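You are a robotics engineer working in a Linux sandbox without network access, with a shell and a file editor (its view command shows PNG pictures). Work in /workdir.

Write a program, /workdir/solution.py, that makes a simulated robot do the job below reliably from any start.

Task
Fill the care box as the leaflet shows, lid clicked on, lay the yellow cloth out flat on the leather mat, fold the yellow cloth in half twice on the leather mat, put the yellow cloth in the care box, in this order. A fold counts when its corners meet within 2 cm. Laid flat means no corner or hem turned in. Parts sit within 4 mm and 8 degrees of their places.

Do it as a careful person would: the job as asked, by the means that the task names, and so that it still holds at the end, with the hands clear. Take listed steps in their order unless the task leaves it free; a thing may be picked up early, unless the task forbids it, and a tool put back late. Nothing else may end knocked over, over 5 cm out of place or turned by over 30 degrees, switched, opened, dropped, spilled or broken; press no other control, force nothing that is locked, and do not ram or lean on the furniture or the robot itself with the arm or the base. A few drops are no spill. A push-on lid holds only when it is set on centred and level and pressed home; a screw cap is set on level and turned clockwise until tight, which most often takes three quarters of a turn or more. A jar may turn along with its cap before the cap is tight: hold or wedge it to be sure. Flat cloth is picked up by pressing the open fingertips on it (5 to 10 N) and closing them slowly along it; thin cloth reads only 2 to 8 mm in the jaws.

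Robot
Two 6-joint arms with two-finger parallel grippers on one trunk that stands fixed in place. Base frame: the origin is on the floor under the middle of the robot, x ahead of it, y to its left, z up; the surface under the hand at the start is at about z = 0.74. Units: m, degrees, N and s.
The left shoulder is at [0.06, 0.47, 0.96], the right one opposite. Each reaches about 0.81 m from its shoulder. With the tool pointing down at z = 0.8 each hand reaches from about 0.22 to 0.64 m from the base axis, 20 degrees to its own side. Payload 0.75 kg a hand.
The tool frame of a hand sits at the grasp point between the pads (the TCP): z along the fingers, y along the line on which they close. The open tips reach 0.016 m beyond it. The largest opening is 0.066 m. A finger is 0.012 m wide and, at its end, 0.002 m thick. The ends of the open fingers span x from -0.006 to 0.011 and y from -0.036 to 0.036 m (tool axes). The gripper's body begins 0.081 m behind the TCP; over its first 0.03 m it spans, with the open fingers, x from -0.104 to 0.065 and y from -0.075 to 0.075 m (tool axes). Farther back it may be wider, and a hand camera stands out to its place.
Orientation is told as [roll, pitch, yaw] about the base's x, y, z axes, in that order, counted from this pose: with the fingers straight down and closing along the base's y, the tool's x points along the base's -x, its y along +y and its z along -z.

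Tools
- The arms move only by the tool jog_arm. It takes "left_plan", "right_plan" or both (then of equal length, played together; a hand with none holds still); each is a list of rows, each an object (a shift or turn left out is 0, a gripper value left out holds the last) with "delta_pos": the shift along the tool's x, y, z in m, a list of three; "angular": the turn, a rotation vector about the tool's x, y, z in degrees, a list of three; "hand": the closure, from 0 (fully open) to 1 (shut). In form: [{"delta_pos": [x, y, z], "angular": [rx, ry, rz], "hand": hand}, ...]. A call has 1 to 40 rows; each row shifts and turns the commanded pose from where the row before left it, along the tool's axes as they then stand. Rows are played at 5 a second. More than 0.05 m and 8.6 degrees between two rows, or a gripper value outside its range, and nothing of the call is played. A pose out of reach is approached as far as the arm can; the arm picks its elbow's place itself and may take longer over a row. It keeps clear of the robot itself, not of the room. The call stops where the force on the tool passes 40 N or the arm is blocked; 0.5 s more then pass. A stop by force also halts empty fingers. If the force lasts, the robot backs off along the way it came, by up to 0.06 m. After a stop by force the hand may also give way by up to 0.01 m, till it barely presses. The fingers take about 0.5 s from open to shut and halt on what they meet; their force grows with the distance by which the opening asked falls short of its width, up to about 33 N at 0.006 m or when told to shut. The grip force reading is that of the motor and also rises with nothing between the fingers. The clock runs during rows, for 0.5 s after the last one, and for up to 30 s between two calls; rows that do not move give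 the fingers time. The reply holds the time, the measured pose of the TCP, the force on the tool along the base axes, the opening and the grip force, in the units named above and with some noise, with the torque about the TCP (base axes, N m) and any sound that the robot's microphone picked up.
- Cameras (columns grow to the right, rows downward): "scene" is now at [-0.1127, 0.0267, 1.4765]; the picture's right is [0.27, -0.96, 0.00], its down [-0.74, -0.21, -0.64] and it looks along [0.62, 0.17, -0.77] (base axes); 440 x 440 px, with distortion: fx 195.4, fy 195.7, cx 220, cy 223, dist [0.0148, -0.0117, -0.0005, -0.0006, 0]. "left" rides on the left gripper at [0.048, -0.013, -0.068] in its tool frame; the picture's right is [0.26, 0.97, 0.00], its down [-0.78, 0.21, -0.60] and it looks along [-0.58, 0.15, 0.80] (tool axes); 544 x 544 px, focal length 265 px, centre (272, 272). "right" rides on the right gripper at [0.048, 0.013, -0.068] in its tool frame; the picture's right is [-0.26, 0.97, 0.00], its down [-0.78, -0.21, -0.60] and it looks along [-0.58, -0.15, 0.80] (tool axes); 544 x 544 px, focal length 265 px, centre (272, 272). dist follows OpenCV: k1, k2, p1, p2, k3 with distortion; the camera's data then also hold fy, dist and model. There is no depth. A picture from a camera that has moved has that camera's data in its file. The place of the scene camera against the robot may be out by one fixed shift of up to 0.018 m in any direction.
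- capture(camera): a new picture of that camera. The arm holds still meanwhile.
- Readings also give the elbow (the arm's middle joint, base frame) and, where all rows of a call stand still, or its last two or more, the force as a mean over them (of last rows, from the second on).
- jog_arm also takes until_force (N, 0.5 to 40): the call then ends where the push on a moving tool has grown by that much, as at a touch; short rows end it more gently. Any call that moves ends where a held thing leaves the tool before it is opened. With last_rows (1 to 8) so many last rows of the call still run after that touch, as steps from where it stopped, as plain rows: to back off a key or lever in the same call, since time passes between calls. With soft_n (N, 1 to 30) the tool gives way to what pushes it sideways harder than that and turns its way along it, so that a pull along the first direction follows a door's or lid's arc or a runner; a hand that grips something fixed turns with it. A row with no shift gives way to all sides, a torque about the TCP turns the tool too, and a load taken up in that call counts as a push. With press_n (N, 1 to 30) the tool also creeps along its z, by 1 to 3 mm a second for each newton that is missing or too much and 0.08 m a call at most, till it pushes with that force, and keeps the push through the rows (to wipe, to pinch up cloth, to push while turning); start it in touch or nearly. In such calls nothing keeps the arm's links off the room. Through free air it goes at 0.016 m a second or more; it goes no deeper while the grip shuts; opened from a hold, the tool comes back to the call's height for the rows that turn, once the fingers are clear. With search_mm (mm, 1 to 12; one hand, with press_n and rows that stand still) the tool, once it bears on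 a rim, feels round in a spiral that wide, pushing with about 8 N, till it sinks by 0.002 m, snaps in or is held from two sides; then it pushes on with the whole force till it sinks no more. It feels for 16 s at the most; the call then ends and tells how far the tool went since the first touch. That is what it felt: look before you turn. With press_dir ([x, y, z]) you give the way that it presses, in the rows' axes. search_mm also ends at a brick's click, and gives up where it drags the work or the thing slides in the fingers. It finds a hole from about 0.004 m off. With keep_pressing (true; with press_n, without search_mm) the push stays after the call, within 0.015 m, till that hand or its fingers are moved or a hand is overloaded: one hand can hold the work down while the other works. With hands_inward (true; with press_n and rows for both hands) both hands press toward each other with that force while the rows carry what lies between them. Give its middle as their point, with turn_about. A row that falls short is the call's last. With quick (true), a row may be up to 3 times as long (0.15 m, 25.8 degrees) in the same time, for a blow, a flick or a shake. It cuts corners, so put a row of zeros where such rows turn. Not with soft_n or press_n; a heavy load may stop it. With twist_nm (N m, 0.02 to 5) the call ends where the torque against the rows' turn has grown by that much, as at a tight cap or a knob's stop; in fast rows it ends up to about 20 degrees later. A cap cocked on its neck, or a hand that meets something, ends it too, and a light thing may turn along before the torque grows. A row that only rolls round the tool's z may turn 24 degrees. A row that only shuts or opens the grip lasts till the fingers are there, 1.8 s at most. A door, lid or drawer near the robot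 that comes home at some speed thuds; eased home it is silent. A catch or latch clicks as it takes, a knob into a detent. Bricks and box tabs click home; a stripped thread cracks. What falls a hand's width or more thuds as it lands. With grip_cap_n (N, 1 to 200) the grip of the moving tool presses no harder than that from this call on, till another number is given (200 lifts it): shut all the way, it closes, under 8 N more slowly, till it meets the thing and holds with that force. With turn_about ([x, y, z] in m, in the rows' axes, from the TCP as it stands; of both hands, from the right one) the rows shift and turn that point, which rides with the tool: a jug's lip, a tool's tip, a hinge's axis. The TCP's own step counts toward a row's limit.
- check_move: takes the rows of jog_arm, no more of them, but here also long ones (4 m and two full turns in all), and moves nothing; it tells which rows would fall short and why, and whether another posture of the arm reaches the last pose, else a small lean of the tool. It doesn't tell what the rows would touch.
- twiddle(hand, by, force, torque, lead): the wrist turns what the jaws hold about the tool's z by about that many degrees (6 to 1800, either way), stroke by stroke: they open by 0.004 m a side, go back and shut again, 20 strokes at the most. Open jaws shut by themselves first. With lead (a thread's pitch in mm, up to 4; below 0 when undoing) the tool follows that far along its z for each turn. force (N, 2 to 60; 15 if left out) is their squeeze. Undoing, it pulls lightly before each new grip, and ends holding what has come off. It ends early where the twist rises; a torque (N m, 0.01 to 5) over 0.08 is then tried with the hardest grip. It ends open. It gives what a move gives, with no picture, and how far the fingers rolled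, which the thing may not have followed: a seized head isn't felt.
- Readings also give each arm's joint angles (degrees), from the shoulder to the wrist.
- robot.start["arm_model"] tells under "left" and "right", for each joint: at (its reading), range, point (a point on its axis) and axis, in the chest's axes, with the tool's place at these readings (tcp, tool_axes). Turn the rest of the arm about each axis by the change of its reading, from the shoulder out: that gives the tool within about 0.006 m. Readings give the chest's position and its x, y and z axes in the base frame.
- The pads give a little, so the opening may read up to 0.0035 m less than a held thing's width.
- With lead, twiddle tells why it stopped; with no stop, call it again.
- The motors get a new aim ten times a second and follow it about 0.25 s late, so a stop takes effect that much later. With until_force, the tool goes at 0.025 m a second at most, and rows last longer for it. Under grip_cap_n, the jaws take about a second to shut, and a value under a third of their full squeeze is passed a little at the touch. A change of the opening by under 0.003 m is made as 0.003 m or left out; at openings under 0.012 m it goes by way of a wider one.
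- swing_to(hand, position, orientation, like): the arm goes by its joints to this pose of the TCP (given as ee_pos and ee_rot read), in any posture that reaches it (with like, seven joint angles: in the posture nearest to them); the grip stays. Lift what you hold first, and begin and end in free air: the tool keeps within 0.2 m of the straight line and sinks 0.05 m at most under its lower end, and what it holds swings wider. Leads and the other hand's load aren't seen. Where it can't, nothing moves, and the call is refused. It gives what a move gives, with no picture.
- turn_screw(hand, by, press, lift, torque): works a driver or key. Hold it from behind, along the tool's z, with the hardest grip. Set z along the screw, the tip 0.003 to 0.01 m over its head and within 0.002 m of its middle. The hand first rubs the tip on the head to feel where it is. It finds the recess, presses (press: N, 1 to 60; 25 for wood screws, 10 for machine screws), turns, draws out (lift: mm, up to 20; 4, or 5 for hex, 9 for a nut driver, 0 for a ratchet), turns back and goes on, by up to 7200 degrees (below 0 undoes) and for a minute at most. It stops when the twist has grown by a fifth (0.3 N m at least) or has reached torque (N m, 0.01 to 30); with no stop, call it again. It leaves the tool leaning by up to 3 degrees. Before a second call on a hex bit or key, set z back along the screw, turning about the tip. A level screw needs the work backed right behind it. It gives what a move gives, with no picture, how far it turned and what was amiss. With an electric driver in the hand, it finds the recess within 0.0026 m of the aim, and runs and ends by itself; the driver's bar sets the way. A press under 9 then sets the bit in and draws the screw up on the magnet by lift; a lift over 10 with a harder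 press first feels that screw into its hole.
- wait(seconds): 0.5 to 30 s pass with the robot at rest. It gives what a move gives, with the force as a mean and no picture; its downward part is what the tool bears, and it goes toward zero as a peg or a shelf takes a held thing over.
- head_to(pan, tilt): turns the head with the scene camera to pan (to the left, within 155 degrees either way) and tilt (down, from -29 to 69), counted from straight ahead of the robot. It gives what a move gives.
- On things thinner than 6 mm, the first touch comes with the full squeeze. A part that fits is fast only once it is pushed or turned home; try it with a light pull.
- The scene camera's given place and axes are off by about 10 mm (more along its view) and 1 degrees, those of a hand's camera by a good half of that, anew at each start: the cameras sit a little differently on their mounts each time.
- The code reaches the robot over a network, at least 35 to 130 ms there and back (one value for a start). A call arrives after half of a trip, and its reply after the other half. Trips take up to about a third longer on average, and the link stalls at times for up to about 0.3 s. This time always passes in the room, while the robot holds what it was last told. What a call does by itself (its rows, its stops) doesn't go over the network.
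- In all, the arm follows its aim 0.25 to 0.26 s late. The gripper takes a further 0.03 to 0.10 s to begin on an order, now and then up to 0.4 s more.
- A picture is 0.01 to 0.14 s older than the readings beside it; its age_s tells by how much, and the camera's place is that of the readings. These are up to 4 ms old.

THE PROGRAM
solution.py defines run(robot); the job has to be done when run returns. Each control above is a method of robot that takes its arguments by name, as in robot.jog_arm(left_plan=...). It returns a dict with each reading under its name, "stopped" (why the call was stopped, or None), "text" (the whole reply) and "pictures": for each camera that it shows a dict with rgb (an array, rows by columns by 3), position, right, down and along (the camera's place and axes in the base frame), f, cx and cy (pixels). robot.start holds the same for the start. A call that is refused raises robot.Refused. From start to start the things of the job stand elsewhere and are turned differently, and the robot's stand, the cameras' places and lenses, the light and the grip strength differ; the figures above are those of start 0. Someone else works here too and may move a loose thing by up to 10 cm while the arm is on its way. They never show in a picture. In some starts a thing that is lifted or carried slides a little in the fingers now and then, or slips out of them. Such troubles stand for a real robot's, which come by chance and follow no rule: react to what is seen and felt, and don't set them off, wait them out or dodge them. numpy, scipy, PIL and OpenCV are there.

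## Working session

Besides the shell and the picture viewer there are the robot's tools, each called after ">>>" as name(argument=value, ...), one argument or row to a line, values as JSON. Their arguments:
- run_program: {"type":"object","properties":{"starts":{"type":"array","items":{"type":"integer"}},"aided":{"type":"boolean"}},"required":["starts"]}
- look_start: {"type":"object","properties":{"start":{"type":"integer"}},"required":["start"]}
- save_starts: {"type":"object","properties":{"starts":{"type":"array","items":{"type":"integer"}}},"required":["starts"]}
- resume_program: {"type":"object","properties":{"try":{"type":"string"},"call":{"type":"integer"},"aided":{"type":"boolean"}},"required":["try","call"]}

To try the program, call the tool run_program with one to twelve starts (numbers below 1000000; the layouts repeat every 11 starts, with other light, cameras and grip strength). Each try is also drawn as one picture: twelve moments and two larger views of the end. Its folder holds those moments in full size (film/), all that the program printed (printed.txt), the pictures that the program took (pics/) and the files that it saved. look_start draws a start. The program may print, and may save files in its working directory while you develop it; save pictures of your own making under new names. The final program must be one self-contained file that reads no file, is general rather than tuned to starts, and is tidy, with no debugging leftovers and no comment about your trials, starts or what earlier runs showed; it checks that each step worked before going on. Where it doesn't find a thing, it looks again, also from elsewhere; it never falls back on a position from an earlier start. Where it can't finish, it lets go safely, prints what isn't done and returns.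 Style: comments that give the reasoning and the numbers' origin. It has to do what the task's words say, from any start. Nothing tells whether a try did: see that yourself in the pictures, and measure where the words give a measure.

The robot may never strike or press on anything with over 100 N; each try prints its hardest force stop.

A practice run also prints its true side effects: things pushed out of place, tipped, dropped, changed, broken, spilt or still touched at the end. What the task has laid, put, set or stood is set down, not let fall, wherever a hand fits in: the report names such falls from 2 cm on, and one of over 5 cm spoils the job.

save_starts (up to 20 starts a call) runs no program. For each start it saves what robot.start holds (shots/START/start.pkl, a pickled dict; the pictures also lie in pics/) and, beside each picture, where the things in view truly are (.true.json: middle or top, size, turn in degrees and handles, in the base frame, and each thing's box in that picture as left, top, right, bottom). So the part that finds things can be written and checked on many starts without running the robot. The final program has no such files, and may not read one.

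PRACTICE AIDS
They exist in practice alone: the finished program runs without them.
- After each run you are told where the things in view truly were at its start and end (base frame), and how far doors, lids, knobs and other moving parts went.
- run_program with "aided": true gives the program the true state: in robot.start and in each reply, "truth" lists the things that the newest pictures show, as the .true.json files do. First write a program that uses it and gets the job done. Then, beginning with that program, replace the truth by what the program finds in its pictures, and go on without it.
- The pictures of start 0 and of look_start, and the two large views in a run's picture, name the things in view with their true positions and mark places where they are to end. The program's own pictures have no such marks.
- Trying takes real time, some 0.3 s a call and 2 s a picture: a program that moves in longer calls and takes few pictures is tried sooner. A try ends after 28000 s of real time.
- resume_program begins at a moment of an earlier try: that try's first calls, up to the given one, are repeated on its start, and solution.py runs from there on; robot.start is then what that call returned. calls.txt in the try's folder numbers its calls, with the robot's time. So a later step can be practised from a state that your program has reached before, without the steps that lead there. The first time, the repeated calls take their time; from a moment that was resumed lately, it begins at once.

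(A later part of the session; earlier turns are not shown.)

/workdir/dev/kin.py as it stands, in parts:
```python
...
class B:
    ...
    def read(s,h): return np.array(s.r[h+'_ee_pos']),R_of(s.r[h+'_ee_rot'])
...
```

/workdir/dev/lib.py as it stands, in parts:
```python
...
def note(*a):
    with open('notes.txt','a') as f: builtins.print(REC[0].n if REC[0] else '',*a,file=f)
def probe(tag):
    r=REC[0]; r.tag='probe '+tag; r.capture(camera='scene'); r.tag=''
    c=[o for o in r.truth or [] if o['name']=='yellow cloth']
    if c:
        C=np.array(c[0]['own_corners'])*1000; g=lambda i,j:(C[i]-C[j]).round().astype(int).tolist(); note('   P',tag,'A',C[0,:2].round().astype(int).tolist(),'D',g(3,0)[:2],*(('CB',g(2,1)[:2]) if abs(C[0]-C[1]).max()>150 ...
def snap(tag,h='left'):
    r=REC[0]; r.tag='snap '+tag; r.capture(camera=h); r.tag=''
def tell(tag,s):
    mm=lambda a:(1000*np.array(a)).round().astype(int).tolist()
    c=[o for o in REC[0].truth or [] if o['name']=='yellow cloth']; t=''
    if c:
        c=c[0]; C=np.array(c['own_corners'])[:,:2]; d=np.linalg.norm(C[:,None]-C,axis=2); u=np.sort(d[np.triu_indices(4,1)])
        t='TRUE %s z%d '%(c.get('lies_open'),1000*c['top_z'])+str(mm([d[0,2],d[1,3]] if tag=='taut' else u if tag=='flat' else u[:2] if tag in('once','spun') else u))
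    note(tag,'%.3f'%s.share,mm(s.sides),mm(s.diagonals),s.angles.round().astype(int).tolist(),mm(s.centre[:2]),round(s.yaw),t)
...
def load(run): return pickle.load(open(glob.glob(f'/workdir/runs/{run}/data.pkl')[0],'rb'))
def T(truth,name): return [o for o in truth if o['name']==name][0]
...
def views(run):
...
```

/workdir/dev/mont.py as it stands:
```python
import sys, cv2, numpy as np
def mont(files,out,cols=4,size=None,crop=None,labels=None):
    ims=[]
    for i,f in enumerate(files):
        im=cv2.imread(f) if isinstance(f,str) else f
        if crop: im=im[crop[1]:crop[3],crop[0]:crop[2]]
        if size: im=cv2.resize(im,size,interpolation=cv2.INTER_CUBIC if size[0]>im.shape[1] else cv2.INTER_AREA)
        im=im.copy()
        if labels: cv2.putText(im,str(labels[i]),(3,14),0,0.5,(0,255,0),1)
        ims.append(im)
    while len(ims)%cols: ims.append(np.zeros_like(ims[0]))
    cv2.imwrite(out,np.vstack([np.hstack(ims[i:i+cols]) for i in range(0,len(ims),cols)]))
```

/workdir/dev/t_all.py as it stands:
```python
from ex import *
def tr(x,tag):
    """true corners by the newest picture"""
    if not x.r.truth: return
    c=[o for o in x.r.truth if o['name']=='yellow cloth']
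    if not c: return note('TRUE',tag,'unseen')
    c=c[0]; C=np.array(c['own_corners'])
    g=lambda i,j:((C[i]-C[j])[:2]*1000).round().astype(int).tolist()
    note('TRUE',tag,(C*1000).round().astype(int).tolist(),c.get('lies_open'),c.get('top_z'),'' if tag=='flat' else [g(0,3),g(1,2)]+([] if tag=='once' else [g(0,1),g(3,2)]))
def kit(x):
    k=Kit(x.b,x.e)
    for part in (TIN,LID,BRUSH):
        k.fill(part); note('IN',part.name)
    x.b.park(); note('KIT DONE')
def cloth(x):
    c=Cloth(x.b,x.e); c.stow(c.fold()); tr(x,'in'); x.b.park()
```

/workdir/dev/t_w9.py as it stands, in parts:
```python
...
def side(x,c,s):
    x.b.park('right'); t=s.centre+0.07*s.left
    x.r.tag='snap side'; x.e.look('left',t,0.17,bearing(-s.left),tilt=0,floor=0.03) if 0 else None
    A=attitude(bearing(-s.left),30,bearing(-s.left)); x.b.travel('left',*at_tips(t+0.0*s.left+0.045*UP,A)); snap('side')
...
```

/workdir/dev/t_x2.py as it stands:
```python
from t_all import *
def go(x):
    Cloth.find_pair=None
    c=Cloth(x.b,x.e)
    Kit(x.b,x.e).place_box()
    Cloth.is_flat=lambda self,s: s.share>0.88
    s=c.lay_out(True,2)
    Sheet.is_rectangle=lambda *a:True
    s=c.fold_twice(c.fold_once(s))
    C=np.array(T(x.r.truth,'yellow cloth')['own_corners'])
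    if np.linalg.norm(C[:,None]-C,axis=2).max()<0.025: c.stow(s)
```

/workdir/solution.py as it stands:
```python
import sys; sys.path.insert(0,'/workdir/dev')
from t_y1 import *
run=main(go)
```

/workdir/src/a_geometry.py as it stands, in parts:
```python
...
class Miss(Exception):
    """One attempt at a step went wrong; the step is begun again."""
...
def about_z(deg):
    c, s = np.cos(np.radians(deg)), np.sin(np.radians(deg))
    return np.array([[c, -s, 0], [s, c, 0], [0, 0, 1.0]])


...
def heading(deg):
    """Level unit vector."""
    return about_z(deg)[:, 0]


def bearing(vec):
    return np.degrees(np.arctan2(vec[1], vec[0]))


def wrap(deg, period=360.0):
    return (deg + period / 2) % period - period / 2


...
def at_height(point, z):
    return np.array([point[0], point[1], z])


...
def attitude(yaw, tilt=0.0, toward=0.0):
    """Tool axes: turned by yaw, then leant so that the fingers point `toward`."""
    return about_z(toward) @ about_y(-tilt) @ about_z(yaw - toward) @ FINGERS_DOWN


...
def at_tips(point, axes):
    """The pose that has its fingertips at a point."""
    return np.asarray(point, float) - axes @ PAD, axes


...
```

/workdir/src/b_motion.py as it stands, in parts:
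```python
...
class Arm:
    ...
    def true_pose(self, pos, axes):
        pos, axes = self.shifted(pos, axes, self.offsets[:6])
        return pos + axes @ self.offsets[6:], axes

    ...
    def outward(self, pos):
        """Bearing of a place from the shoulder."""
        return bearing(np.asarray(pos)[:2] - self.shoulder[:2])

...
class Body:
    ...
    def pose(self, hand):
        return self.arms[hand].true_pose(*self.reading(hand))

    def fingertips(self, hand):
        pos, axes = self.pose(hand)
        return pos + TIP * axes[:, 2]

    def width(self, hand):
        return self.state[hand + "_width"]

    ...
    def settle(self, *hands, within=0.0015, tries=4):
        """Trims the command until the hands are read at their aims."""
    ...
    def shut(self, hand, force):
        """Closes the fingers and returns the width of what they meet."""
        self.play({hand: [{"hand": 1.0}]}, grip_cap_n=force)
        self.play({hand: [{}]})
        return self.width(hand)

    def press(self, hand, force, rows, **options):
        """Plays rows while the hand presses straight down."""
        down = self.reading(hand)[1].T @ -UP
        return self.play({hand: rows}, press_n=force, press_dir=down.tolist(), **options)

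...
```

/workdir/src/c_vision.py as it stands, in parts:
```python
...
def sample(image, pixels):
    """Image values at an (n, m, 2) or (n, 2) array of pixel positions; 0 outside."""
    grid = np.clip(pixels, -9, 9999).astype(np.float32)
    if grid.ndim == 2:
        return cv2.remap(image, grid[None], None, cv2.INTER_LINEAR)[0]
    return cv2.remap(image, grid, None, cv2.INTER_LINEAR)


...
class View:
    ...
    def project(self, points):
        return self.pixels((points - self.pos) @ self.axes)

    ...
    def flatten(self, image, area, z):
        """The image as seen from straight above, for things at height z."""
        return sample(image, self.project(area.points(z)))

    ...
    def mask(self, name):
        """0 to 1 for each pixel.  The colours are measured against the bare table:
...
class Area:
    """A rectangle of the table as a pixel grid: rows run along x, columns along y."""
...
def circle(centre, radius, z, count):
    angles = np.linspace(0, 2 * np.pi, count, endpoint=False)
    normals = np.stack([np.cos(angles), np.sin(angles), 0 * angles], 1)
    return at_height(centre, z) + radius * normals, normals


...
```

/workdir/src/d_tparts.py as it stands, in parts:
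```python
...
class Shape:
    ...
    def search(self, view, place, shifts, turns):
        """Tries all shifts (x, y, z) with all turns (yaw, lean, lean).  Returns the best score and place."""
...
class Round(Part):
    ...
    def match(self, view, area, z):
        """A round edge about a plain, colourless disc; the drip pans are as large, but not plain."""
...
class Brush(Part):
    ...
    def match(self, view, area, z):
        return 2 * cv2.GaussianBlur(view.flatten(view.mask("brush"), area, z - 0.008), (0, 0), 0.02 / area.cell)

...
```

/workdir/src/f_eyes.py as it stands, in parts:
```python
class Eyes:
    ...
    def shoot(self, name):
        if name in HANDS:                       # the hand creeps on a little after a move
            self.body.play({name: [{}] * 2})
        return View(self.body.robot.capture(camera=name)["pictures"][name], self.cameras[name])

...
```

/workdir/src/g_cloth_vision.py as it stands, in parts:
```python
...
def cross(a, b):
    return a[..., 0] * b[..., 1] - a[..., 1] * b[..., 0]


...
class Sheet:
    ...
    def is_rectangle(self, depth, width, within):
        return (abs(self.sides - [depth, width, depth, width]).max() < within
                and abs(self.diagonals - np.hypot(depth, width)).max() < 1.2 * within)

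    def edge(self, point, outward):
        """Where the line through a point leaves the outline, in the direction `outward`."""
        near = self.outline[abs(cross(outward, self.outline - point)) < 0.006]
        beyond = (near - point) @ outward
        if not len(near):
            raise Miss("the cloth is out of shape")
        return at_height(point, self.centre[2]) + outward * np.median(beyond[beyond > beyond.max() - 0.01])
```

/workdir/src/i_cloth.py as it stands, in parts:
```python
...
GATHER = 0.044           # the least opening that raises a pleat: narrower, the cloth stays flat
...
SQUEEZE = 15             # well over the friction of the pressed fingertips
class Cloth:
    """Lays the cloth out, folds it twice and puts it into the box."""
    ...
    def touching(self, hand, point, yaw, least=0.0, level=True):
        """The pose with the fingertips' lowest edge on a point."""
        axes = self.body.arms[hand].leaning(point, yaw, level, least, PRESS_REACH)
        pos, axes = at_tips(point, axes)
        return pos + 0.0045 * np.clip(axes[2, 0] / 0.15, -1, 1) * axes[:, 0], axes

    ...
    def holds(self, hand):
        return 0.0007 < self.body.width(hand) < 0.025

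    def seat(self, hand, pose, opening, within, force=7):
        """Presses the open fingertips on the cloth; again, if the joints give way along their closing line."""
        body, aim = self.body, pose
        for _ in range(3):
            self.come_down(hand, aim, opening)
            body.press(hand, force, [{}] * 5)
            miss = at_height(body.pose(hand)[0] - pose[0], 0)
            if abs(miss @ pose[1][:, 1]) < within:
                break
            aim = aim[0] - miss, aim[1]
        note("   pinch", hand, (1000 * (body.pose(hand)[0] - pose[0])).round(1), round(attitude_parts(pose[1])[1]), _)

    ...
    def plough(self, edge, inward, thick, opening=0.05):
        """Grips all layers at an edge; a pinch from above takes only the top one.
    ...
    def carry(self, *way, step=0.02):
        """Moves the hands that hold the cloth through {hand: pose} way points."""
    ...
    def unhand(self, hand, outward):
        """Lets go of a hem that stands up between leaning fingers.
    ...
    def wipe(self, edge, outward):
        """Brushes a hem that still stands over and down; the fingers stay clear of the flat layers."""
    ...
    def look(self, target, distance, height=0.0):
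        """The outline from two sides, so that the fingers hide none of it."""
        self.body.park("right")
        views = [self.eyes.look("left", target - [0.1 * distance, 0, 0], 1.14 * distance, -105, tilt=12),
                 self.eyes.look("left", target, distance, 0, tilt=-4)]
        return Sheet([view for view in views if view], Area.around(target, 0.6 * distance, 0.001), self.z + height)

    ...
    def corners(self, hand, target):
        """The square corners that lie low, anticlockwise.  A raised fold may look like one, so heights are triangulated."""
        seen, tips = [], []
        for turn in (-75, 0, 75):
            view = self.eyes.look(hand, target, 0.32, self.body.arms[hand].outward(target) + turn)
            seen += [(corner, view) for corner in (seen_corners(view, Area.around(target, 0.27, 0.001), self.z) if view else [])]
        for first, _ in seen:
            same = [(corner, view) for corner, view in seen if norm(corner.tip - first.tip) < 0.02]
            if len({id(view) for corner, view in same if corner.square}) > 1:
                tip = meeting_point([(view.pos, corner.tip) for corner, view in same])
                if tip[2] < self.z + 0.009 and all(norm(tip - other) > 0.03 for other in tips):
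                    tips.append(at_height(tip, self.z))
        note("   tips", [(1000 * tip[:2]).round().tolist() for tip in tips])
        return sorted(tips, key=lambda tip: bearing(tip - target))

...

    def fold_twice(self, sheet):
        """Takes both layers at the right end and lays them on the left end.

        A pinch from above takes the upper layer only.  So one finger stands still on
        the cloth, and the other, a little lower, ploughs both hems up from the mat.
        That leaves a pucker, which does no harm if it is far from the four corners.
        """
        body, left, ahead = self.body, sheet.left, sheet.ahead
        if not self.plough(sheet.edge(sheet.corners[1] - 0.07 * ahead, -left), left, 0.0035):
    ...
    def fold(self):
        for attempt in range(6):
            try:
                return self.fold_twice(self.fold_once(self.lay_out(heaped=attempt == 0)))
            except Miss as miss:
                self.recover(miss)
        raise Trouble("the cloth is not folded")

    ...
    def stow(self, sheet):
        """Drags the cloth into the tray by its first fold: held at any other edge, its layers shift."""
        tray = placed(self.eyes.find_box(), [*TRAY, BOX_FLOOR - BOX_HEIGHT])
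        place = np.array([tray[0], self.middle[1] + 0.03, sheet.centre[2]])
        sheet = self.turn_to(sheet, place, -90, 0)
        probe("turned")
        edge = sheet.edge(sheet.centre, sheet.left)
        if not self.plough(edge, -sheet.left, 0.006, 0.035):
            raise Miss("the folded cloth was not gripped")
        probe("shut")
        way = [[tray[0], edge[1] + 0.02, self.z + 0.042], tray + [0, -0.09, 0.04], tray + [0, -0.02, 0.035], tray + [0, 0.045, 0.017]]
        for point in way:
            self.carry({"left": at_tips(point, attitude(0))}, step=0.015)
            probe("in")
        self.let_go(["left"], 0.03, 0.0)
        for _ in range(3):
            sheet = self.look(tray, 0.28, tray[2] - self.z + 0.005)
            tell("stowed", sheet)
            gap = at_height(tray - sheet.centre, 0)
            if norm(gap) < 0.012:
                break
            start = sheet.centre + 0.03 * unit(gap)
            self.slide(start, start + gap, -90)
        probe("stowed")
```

View /workdir/dev/m.png

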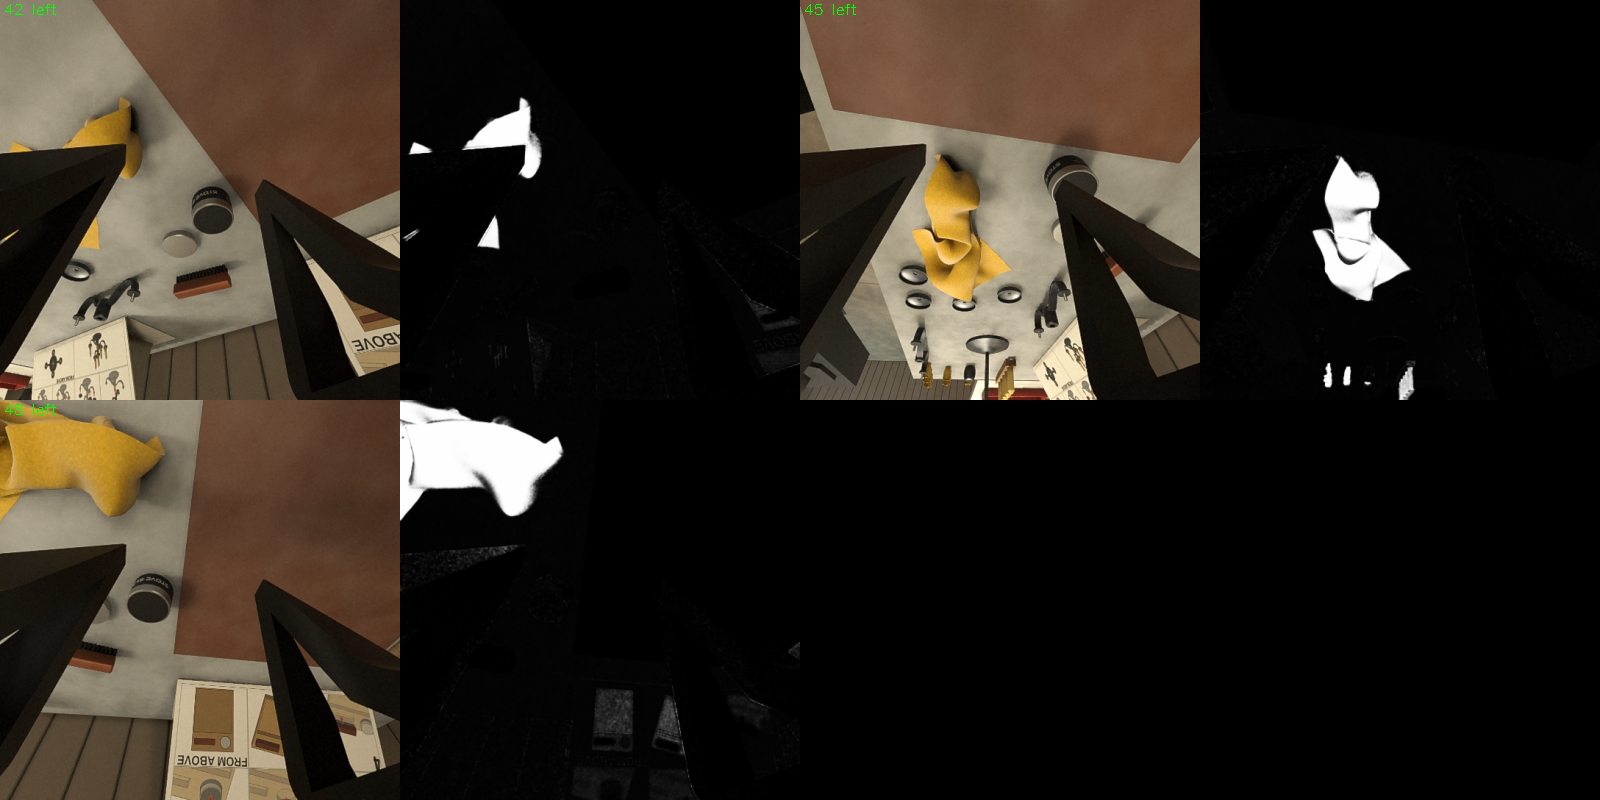

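```bash
cd /workdir; python3 - <<'EOF'
import sys; sys.path.insert(0,'/workdir/dev')
from lib import *
d,V=views('155_start12')
ims=[];lab=[]
for i,p in enumerate(d['pics']):
    if 25<p['n']<39 and p['cam']=='right':
        ims.append(np.ascontiguousarray(p['rgb'][...,::-1])); lab.append('%d %s'%(p['n'],p['cam'])); v=V(i)
        ims.append(cv2.cvtColor(np.uint8(255*v.mask('cloth')),cv2.COLOR_GRAY2BGR)); lab.append('')
mont(ims,'/workdir/dev/m.png',cols=6,size=(300,300),labels=lab)
EOF
grep -n "def mask" -B2 -A32 src/c_vision.py; grep -n "def learn_grey" -A16 src/c_vision.py
```

```text
114-        return view
115-
116:    def mask(self, name):
117-        """0 to 1 for each pixel.  The colours are measured against the bare table:
118-
119-                      log(R/G)  log(G/B)
120-            mat         0.33      0.18
121-            box         0.18      0.35
122-            cloth       0.22      0.9 and more (0.5 where it shines)
123-            brush       0.6       0.4
124-        """
125-        if name not in self.masks:
126-            red, yellow = self.raw[0] - self.camera.grey[0], self.raw[1] - self.camera.grey[1]
127-            light = self.raw[2] / self.camera.grey[2]
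128-            rust = red - 0.5 * yellow
129-            lit = soft((light - 0.27) / 0.025)
130-            self.masks[name] = np.float32({
131-                "dark": lambda: 1 - soft((light - 0.33) / 0.025),
132-                "light": lambda: np.log(light + 0.05),
133-                "grey": lambda: soft((0.09 - abs(red)) / 0.02) * soft((0.13 - abs(yellow)) / 0.03)
134-                * soft((light - 0.42) / 0.03),
135-                "mat": lambda: lit * soft((rust - 0.12) / 0.025) * soft((red - 0.15) / 0.03),
136-                "wood": lambda: lit * soft((yellow - 0.19) / 0.03) * soft((0.75 - yellow) / 0.05)
137-                * soft((0.12 - rust) / 0.025),
138-                "cloth": lambda: soft((light - 0.17) / 0.02) * soft((yellow - red - 0.26) / 0.06),
139-                "reddish": lambda: soft((light - 0.1) / 0.02) * soft((rust - 0.1) / 0.025),
140-                "any": lambda: np.ones_like(light),
141-                "brush": lambda: soft((light - 0.17) / 0.02) * soft((red - 0.46) / 0.03) * soft((rust - 0.2) / 0.03),
142-            }[name]())
143-        return self.masks[name]
144-
145-    def across(self, points, tangents, outward):
146-        """Pixel positions of edge points, the edge's normals there, and which are in view."""
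147-        at = self.project(points)
148-        along = self.project(points + 0.0005 * tangents) - at
```

View /workdir/dev/m.png

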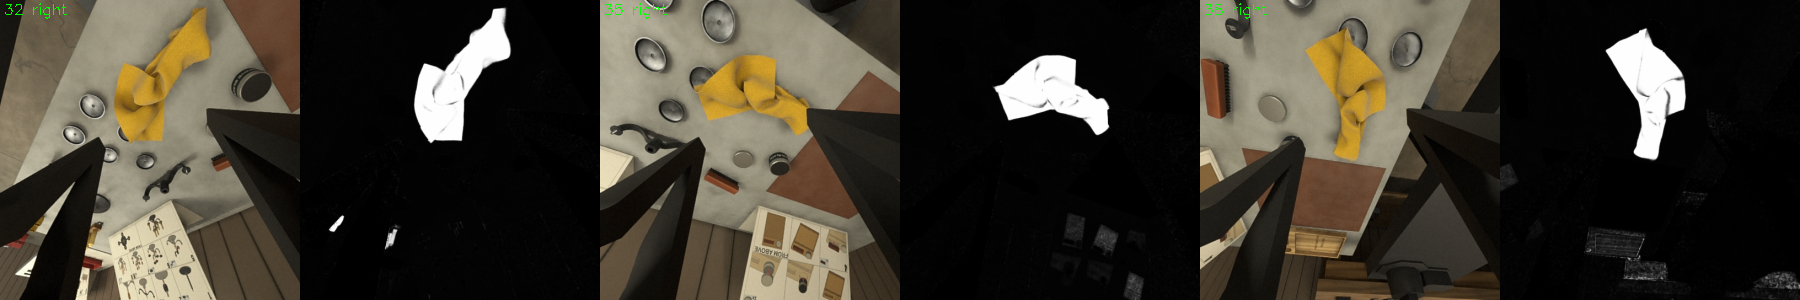

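```bash
cd /workdir; cat > dev/roll.py <<'EOF'
import sys,re; sys.path.insert(0,'/workdir/dev')
from lib import *
s0=pickle.load(open('/workdir/shots/0/start.pkl','rb'))
for run in sys.argv[1].split(','):
  for r in sorted(glob.glob(f'/workdir/runs/{run}_*')):
    n=r.split('/')[-1]; d=load(n); L=open(r+'/notes.txt').read().split('\n')
    up=[i for i,l in enumerate(L) if 'P up' in l]; once=[l for l in L if 'P once' in l]
    if not up or not once: continue
    t=max(i for i,l in enumerate(L[:up[0]]) if 'taut' in l); out=[]
    for i in range(t,up[0]):
        m=re.match(r'(\d+) +pinch (\w+)',L[i])
        if m:
            k,h=int(m[1]),m[2]; A=Arm(h,s0); A.offsets=d['cal']['off'][h]
            e=[e for e in d['log'] if e['h']==h and e['n']==k][0]; e2=[e for e in d['log'] if e['h']==h and e['n']==k+1][0]
            f=lambda p:(lambda a:np.degrees(a[2,1]*np.sign(a[0,1])))(A.true_pose(*p)[1])
            sh=(A.true_pose(*e2['read'])[0]-A.true_pose(*e['read'])[0])*1000
            w=[l for l in L[i:] if 'width' in l][0].split()[-1]
            out.append('%s far-up %.1f>%.1f>%.1f dx %.1f w %s'%(h[0],f(e['before']),f(e['read']),f(e2['read']),sh[0],w))
    print(n,re.search(r'D (.*\]) ',once[0])[1],' | '.join(out))
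EOF
python3 dev/roll.py 152,154,155
```

```text
152_start0 [-2, 4] CB [-3, 2] l far-up 0.3>0.5>0.5 dx -0.6 w 0.0018 | r far-up 0.1>0.4>0.8 dx 1.0 w 0.0018
152_start1 [-8, 3] CB [-5, 5] l far-up -0.0>0.2>0.2 dx 0.1 w 0.0018 | r far-up -0.5>0.6>0.8 dx 3.9 w 0.002
152_start10 [-6, 4] CB [2, 4] l far-up -0.2>0.3>0.6 dx 1.9 w 0.0021 | r far-up 0.1>0.3>0.8 dx 1.7 w 0.002
152_start12 [-6, 2] CB [2, 0] l far-up -0.6>-0.1>0.3 dx 1.6 w 0.002 | r far-up 0.3>0.4>0.7 dx 0.2 w 0.002
152_start16 [-6, 5] CB [-3, 3] l far-up 0.2>0.5>0.6 dx 0.5 w 0.0019 | r far-up -0.0>0.2>0.8 dx 1.5 w 0.0019
152_start2 [-5, 5] CB [-1, 3] l far-up 0.1>0.2>0.1 dx -0.1 w 0.0021 | r far-up -0.2>0.1>0.8 dx 3.1 w 0.0021
152_start3 [-6, 5] CB [2, 4] l far-up -0.3>0.0>0.1 dx 1.4 w 0.0015 | r far-up -0.0>0.2>0.8 dx 1.8 w 0.0019
152_start5 [-6, 6] CB [1, 3] l far-up -0.2>0.1>0.0 dx -0.8 w 0.0018 | r far-up 0.5>0.5>0.9 dx -1.1 w 0.0018
152_start8 [-7, 5] CB [-4, 4] l far-up -0.3>0.0>0.6 dx 3.0 w 0.002 | r far-up 0.0>0.1>0.7 dx -0.3 w 0.002
152_start9 [-3, 0] CB [0, 1] l far-up 0.7>0.3>0.4 dx 0.9 w 0.002 | r far-up 0.6>0.6>1.2 dx -0.5 w 0.002
154_start0 [-1, -1] CB [-4, -2] l far-up -0.2>0.1>0.4 dx 2.3 w 0.002 | r far-up 0.2>0.4>0.8 dx 2.4 w 0.002
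154_start1 [-8, -1] CB [-1, -2] l far-up -0.1>0.2>0.3 dx 0.1 w 0.002 | r far-up -0.1>0.4>0.5 dx 0.9 w 0.0016
154_start10 [-5, -3] CB [-1, -4] l far-up -0.3>0.1>0.2 dx 0.9 w 0.0021 | r far-up 0.2>0.3>1.0 dx 3.4 w 0.002
154_start12 [-2, 1] CB [4, -3] l far-up 0.3>0.5>0.5 dx -0.4 w 0.002 | r far-up -0.3>0.2>0.7 dx 1.3 w 0.002
154_start16 [-2, -5] CB [-10, -9] l far-up 0.2>0.3>0.3 dx -0.0 w 0.0019 | r far-up -0.0>0.3>0.8 dx -0.2 w 0.0022
154_start2 [-5, 1] CB [2, -1] l far-up -0.0>0.4>0.9 dx 2.0 w 0.0021 | r far-up 0.0>0.4>0.9 dx 0.2 w 0.0019
154_start3 [-4, -3] CB [3, -2] l far-up 0.3>0.5>0.2 dx -0.8 w 0.0023 | r far-up -0.0>0.4>0.8 dx 0.4 w 0.0019
154_start5 [-3, -6] CB [-9, -6] l far-up 0.1>0.3>0.1 dx -0.4 w 0.0022 | r far-up -0.1>0.3>-0.0 dx -1.0 w 0.0018
154_start6 [-5, -7] CB [3, -7] l far-up 0.3>0.5>0.8 dx 0.8 w 0.0022 | r far-up -0.4>0.1>0.6 dx 2.2 w 0.002
154_start8 [-4, -2] CB [-2, -3] l far-up -0.3>0.1>0.4 dx 1.9 w 0.002 | r far-up 0.3>0.3>0.7 dx -0.3 w 0.0017
154_start9 [-4, -3] CB [3, -5] l far-up 0.0>0.2>-0.1 dx 0.1 w 0.002 | r far-up 0.4>0.4>0.7 dx 0.1 w 0.002
155_start0 [-5, -4] CB [3, -3] l far-up 0.6>0.8>0.6 dx -0.7 w 0.002 | r far-up 0.4>0.3>1.0 dx 3.3 w 0.0018
155_start1 [-7, 0] CB [4, -2] l far-up -0.2>0.2>0.4 dx 1.9 w 0.002 | r far-up -0.3>0.1>0.6 dx 1.8 w 0.002
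155_start10 [1, -14] CB [-29, -16] l far-up -0.1>0.2>0.1 dx -0.0 w 0.0021 | r far-up 0.1>0.5>1.0 dx 1.5 w 0.0019
155_start11 [-1, -13] CB [-32, -12] l far-up 0.1>0.4>0.6 dx 0.6 w 0.0019 | r far-up -0.0>0.3>0.4 dx 1.2 w 0.0019
155_start16 [-4, -2] CB [-1, -3] l far-up -0.5>0.0>0.4 dx 1.2 w 0.0019 | r far-up -0.3>-0.0>0.6 dx 1.9 w 0.0019
155_start2 [-4, -4] CB [-1, -7] l far-up 0.2>0.4>0.3 dx -0.3 w 0.0021 | r far-up -0.2>0.1>0.6 dx 2.4 w 0.0019
155_start3 [-3, -23] CB [-44, -24] l far-up -0.3>0.1>0.0 dx -0.2 w 0.0019 | r far-up 0.3>0.5>0.9 dx -0.3 w 0.0 | r far-up -0.2>0.1>0.4 dx -1.2 w 0.0023
155_start5 [-2, 2] CB [-1, -1] l far-up 0.3>0.5>0.8 dx 1.9 w 0.0022 | r far-up -0.0>0.2>0.7 dx 2.3 w 0.0022
155_start6 [-4, -1] CB [2, -2] l far-up 0.1>0.3>0.4 dx 0.2 w 0.0022 | r far-up -0.0>0.2>0.3 dx 1.2 w 0.0019
155_start8 [-2, 0] CB [0, -1] l far-up 0.2>0.4>0.3 dx -0.3 w 0.002 | r far-up -0.2>-0.0>0.7 dx 1.0 w 0.002
155_start9 [-4, -1] CB [1, -2] l far-up -0.1>0.2>0.3 dx 0.0 w 0.002 | r far-up -0.2>0.1>0.5 dx 1.0 w 0.002
```

```bash
cd /workdir; python3 - <<'EOF'
import sys; sys.path.insert(0,'/workdir/dev')
from lib import *
ims=[];lab=[]
for s in (0,1,6,9):
    d,V=views('155_start%d'%s); tags=[p['tag'] for p in d['pics']]; i=tags.index('snap landed'); v=V(i)
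    A=Area((0.27,0.15),(0.52,0.40),0.0006); im=np.clip(v.flatten(v.rgb,A,0.744),0,255).astype(np.uint8)[::-1,::-1,::-1].copy()
    C=np.array(T(d['pics'][i]['truth'],'yellow cloth')['own_corners'])+d['cal']['mat'][:3]-[0.455,0.195,0.742]
    for c,nm in zip(C,'ABCD'): cv2.circle(im,(int((0.40-c[1])/0.0006),int((0.52-c[0])/0.0006)),4,(255,0,0),1)
    ims+=[im,np.ascontiguousarray(d['pics'][i]['rgb'][...,::-1])]; lab+=[str(s),'']
mont(ims,'/workdir/dev/m.png',cols=4,size=(420,420),labels=lab)
EOF
```

```text
(no output)
```

View /workdir/dev/m.png

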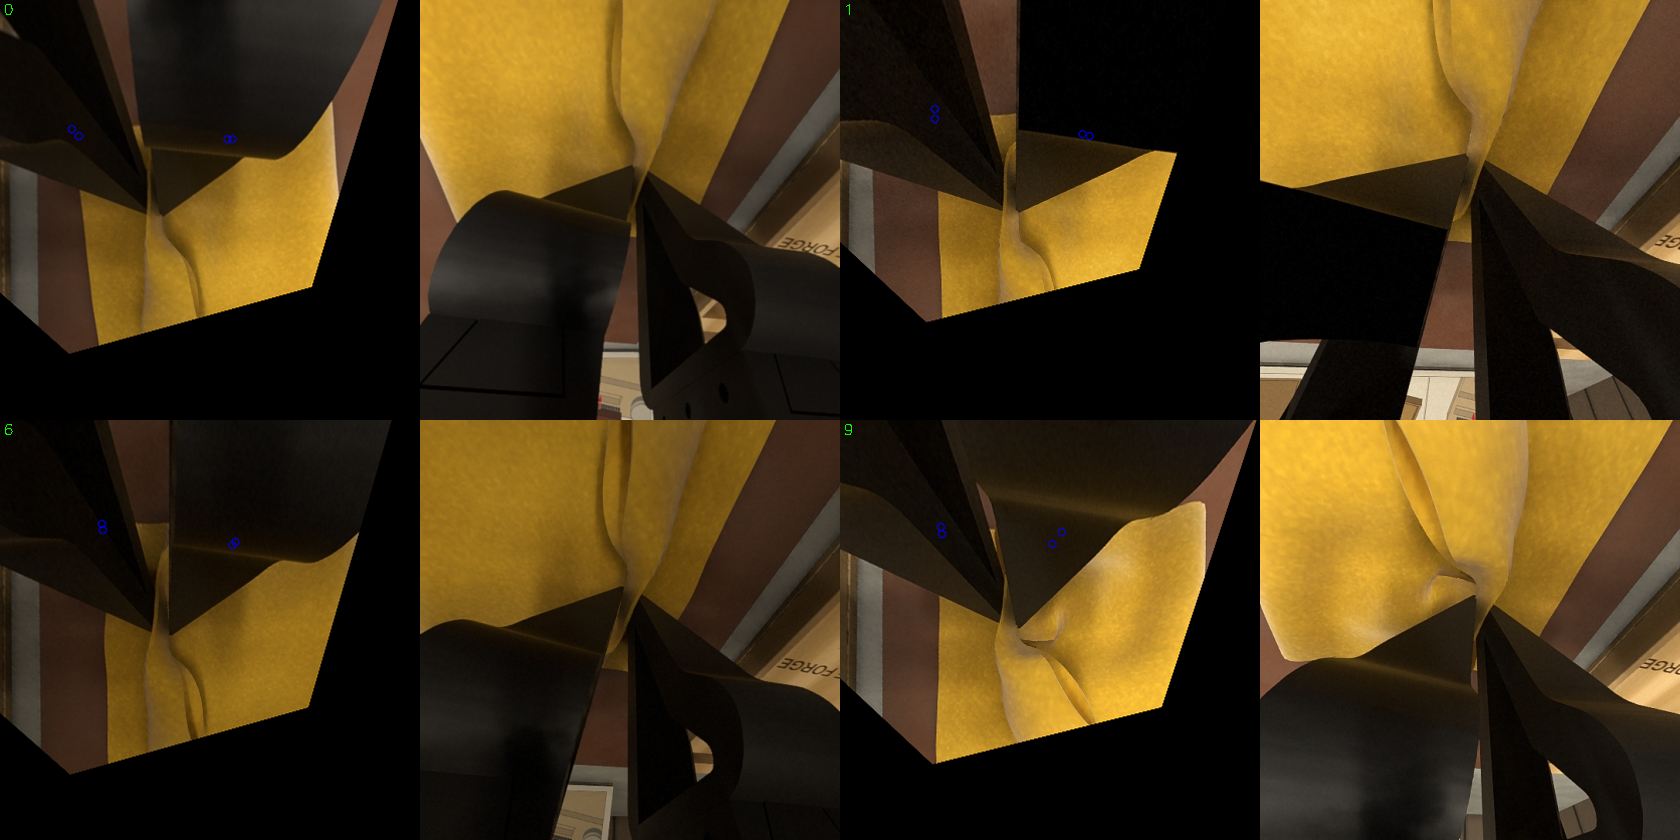

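```bash
cd /workdir; python3 - <<'EOF'
import re
s=open('src/i_cloth.py').read()
def block(t,name):
    m=re.search(r'^    def %s\(.*?(?=^    def |^    # --|\Z)'%name,t,re.S|re.M); return m.group(0)
s=s.replace("if tip[2] < self.z + 0.009 and all(","if abs(tip[2] - self.z) < 0.009 and all(")
s=s.replace('''        body, aim = self.body, pose
        for _ in range(3):
''','''        body, (pos, axes) = self.body, pose
        # Pressing tips the hand away from the shoulder by a degree, which would unload the farther finger.
        aim = at_tips(pos + axes @ PAD, rot(np.radians(0.7) * np.cross(UP, heading(body.arms[hand].outward(pos)))) @ axes)
        for _ in range(3):
''')
s=s.replace(block(s,'pinch'),'''    def gather(self, hand, start, end, shift, force, squeeze):
        """Closes the pressed fingers slowly from one opening to another, while the hand shifts."""
        body = self.body
        (pos, axes), steps = body.aim[hand], np.linspace(0, 1, 1 + int(np.ceil((start - end) / 0.0072)))[1:]
        rows = body.rows(hand, [(pos + t * shift, axes) for t in steps])
        for row, t in zip(rows, steps):
            row["hand"] = 1 - (start + t * (end - start)) / MAX_OPEN
        stopped = body.press(hand, force, rows + [{}], grip_cap_n=squeeze)
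        # A pleat that settles reads as a slip, and ends the call before the fingers are shut.
        if not end and (stopped or body.width(hand) > 0.006):
            body.press(hand, force, [{"hand": 1.0}, {}, {}], grip_cap_n=200)
        note("   width", body.width(hand))

    def pinch(self, hand, pose, within=0.0013, force=7):
        """Raises a pleat of the top layer and grips it."""
        self.seat(hand, pose, GATHER, within, force)
        self.gather(hand, GATHER, 0.0, np.zeros(3), force, SQUEEZE)
        return self.holds(hand)

''')
s=s.replace(block(s,'plough'),'''    def straddle(self, edge, inward, inside, step, opening):
        """Sets the left hand's fingers across an edge: the outer one `inside` it, and lower by `step`."""
        pos, axes = self.touching("left", at_height(edge, self.z + step / 2) + (opening / 2 + inside) * inward,
                                  wrap(bearing(inward) + 90, 180))
        self.seat("left", at_tips(pos + axes @ PAD, rot(step / opening * np.cross(inward, UP)) @ axes), opening, 0.0013, 7)

    def sweep(self, inward, start, end):
        """Closes the left hand so that its inner finger stands still and pins the cloth."""
        self.gather("left", start, end, 0.6 * (start - end) * inward, 7, 200)

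    def grip_end(self, edge, inward):
        """Raises an arch of both layers along their hems, and grips it.

        A fingertip drags only the layer that it stands on.  So it first pushes the upper hem
        back, and then stands on the lower one; the picture tells when that has come along.
        """
        body, wide, half = self.body, 0.05, 0.03
        for inside in (0.006, 0.005, 0.004, 0.002, -0.005):
            self.straddle(edge, inward, inside, 0.0015 if inside > 0 else 0.0035, wide)
            self.sweep(inward, wide, half)
            view = self.eyes.shoot("left")
            track = edge + 0.005 * inward + np.outer(np.linspace(0.012, 0.022, 6), body.aim["left"][1][:, 0])
            note("   END", inside, round(sample(view.mask("cloth"), view.project(track)).mean(), 2))
            snap("half")
            if sample(view.mask("cloth"), view.project(track)).mean() < 0.5:
                self.sweep(inward, half, 0.0)
                return self.holds("left")
            body.shift("left", 0.02 * UP, step=0.01)
        return False

''')
s=s.replace(block(s,'fold_twice'),'''    def left_edge(self, point, left):
        """The cloth's left edge beside the left hand, as a point and its turn from what is expected."""
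        view, across = self.eyes.shoot("left"), np.arange(-0.03, 0.035, 0.0005)
        found = []
        for along in np.arange(-0.055, 0.02, 0.005):
            line = point + along * np.cross(left, UP) + np.outer(across, left)
            cloth, mat = (sample(view.mask(name), view.project(line)) > 0.5 for name in ("cloth", "reddish"))
            last = np.argmin(cloth)
            if 0 < last < len(across) - 12 and mat[last + 6:last + 12].all():
                found.append((along, across[last]))
        if len(found) < 8:
            return 0.0, 0.0
        slope, shift = np.polyfit(*np.transpose(found), 1)
        return shift, np.degrees(slope)

    def fold_twice(self, sheet):
        """Takes both layers at the right end and lays them on the left end."""
        body, left, ahead = self.body, sheet.left, sheet.ahead
        if not self.grip_end(sheet.edge(sheet.corners[1] - 0.07 * ahead, -left), left):
            raise Miss("the cloth's end was not gripped")
        probe("shut")
        snap("shut")
        start, axes = body.fingertips("left"), body.pose("left")[1]
        end = sheet.edge(sheet.corners[2] - 0.076 * ahead, left)
        goal = end - 0.044 * left + 0.016 * UP

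        def on_arc(t, lean):
            tips = start + (goal - start) * (1 - np.cos(np.pi * t)) / 2 + 0.08 * np.sin(np.pi * t) * UP
            turned = rot(-np.radians(lean) * ahead) @ axes
            return {"left": (tips - TIP * turned[:, 2], turned)}

        # The lean in mid-air tips the loose corners over to the proper side.
        self.carry(*(on_arc(t, np.interp(t, [0, 0.45, 0.6], [0, 45, 0])) for t in np.linspace(0.05, 1, 20)), step=0.015)
        body.settle("left", within=0.002, tries=2)
        probe("landed")
        snap("landed")
        # The lower half may have been dragged along, turning about the near end of the new fold.
        shift, turn = self.left_edge(end, left)
        note("   EDGE", round(1000 * shift, 1), round(turn, 1))
        goal = goal + shift * left - np.radians(turn) * 0.1 * ahead
        left, ahead, axes = (about_z(turn) @ way for way in (left, ahead, axes))
        self.carry(on_arc(1, 0), on_arc(1, 49), step=0.01)
        self.unhand("left", left)
        probe("free")
        snap("free")
        self.wipe(end + shift * left + 0.04 * ahead, left)
        sheet = self.look(sheet.centre + 0.07 * left, 0.28, 0.004)
        tell("twice", sheet)
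        probe("end")
        if not sheet.is_rectangle(0.49 * CLOTH_SIDE, 0.49 * CLOTH_SIDE, 0.018):
            raise Miss("the second fold is uneven")
        return sheet

''')
s=s.replace('''        if not self.plough(edge, -sheet.left, 0.006, 0.035):
            raise''','''        self.straddle(edge, -sheet.left, -0.005, 0.003, 0.045)
        self.sweep(-sheet.left, 0.045, 0.0)
        snap("stow")
        if not self.holds("left"):
            raise''')
open('src/i_cloth.py','w').write(s)
EOF
sed -i 's/t_y1/t_x2/' solution.py; sed -i 's/<0.025: c.stow/<0.035: c.stow/' dev/t_x2.py
python3 - <<'EOF'
import sys; sys.path.insert(0,'/workdir/dev')
from lib import *
# offline check of left_edge and of the sign of the roll bias
for s in (0,1,6,9,2,5):
    d,V=views('155_start%d'%s); tags=[p['tag'] for p in d['pics']]; i=tags.index('snap landed')
    c=Cloth.__new__(Cloth); c.eyes=type('E',(),{'shoot':lambda self,n:V(i)})()
    A=np.array(T(d['pics'][tags.index('probe once')]['truth'],'yellow cloth')['own_corners'][0])+d['cal']['mat'][:3]-[0.455,0.195,0.742]
    print(s,c.left_edge(at_height(A-[0.076,0,0],0.744),heading(90)))
a=rot(np.radians(0.7)*np.cross(UP,heading(0)))@attitude(90); print(a[:,1], a[2,1]*np.sign(a[0,1]))
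EOF
```

```text
0 (np.float64(0.0065724956063269255), np.float64(6.44451650059275))
1 (0.0, 0.0)
6 (0.0, 0.0)
9 (np.float64(0.010283333333333365), np.float64(-1.454431326101319))
2 (np.float64(0.0032474854420328544), np.float64(6.1147851507874025))
5 (0.0, 0.0)
[-1.     0.     0.012] -0.012217000835247169
```

```bash
cd /workdir; python3 - <<'EOF'
s=open('src/i_cloth.py').read()
s=s.replace('''            last = np.argmin(cloth)
            if 0 < last < len(across) - 12 and mat[last + 6:last + 12].all():
                found.append((along, across[last]))
''','''            edges = np.flatnonzero(cloth[:-10] & ~cloth[1:-9] & mat[10:])
            found += [(along, across[edge]) for edge in edges[:1]]
''').replace("np.arange(-0.03, 0.035, 0.0005)","np.arange(-0.02, 0.03, 0.0005)").replace("np.arange(-0.055, 0.02, 0.005)","np.arange(-0.05, 0.025, 0.005)")
s=s.replace("        if len(found) < 8:\n","        note('   found',np.round(1000*np.array(found)[:,1]).tolist() if found else '')\n        if len(found) < 8:\n")
open('src/i_cloth.py','w').write(s)
import sys; sys.path.insert(0,'/workdir/dev')
from lib import *
import lib; lib.note=print
for s in (0,1,6,9,2,5,16):
    d,V=views('155_start%d'%s); tags=[p['tag'] for p in d['pics']]; i=tags.index('snap landed')
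    c=Cloth.__new__(Cloth); c.eyes=type('E',(),{'shoot':lambda self,n:V(i)})()
    A=np.array(T(d['pics'][tags.index('probe once')]['truth'],'yellow cloth')['own_corners'][0])+d['cal']['mat'][:3]-[0.455,0.195,0.742]
    print(s,c.left_edge(at_height(A-[0.076,0,0],0.744),heading(90)))
EOF
```

```text
   found [1.0, 1.0, 2.0, 2.0, 3.0, 4.0, 4.0, 5.0, 5.0, 6.0, 6.0, 7.0, 7.0, 8.0, 9.0, 9.0]
0 (np.float64(0.006077205882352963), np.float64(6.369942545866215))
   found [6.0, 6.0, 6.0, 6.0, 6.0, 7.0, 7.0, 7.0, 7.0, 8.0, 8.0, 8.0, 8.0, 8.0, 8.0]
1 (np.float64(0.0073958333333333575), np.float64(2.148591731740588))
   found [-4.0, -4.0, -4.0, -4.0, -4.0, -3.0, -3.0, -3.0, -3.0, -2.0, -2.0, -1.0, -2.0, -2.0, -2.0, -3.0]
6 (np.float64(-0.0026838235294117468), np.float64(1.7357250852492625))
   found [11.0, 11.0, 11.0, 11.0, 11.0, 11.0, 10.0, 10.0, 10.0, 10.0, 10.0, 10.0, 10.0, 10.0, 10.0, 10.0]
9 (np.float64(0.00976102941176472), np.float64(-1.2385999394739944))
   found [-3.0, -3.0, -2.0, -2.0, -4.0, 1.0, 5.0, 7.0, 8.0, 8.0, 5.0, 2.0, 2.0, 2.0, 3.0, 3.0]
2 (np.float64(0.002808823529411786), np.float64(5.2830079051033305))
   found [5.0, 5.0, 5.0, 6.0, 6.0, 6.0, 6.0, 7.0, 7.0, 7.0, 7.0, 6.0, 6.0, 7.0, 7.0, 8.0]
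5 (np.float64(0.006415441176470607), np.float64(1.6177631862517343))
   found [5.0, 6.0, 6.0, 6.0, 6.0, 5.0, 5.0, 8.0, 10.0, 8.0, 6.0, 5.0, 5.0, 5.0, 5.0, 5.0]
16 (np.float64(0.005562500000000018), np.float64(-0.4297183463481196))
```

```bash
cd /workdir; sed -i "/note('   found'/d" src/i_cloth.py
```

```text
(no output)
```

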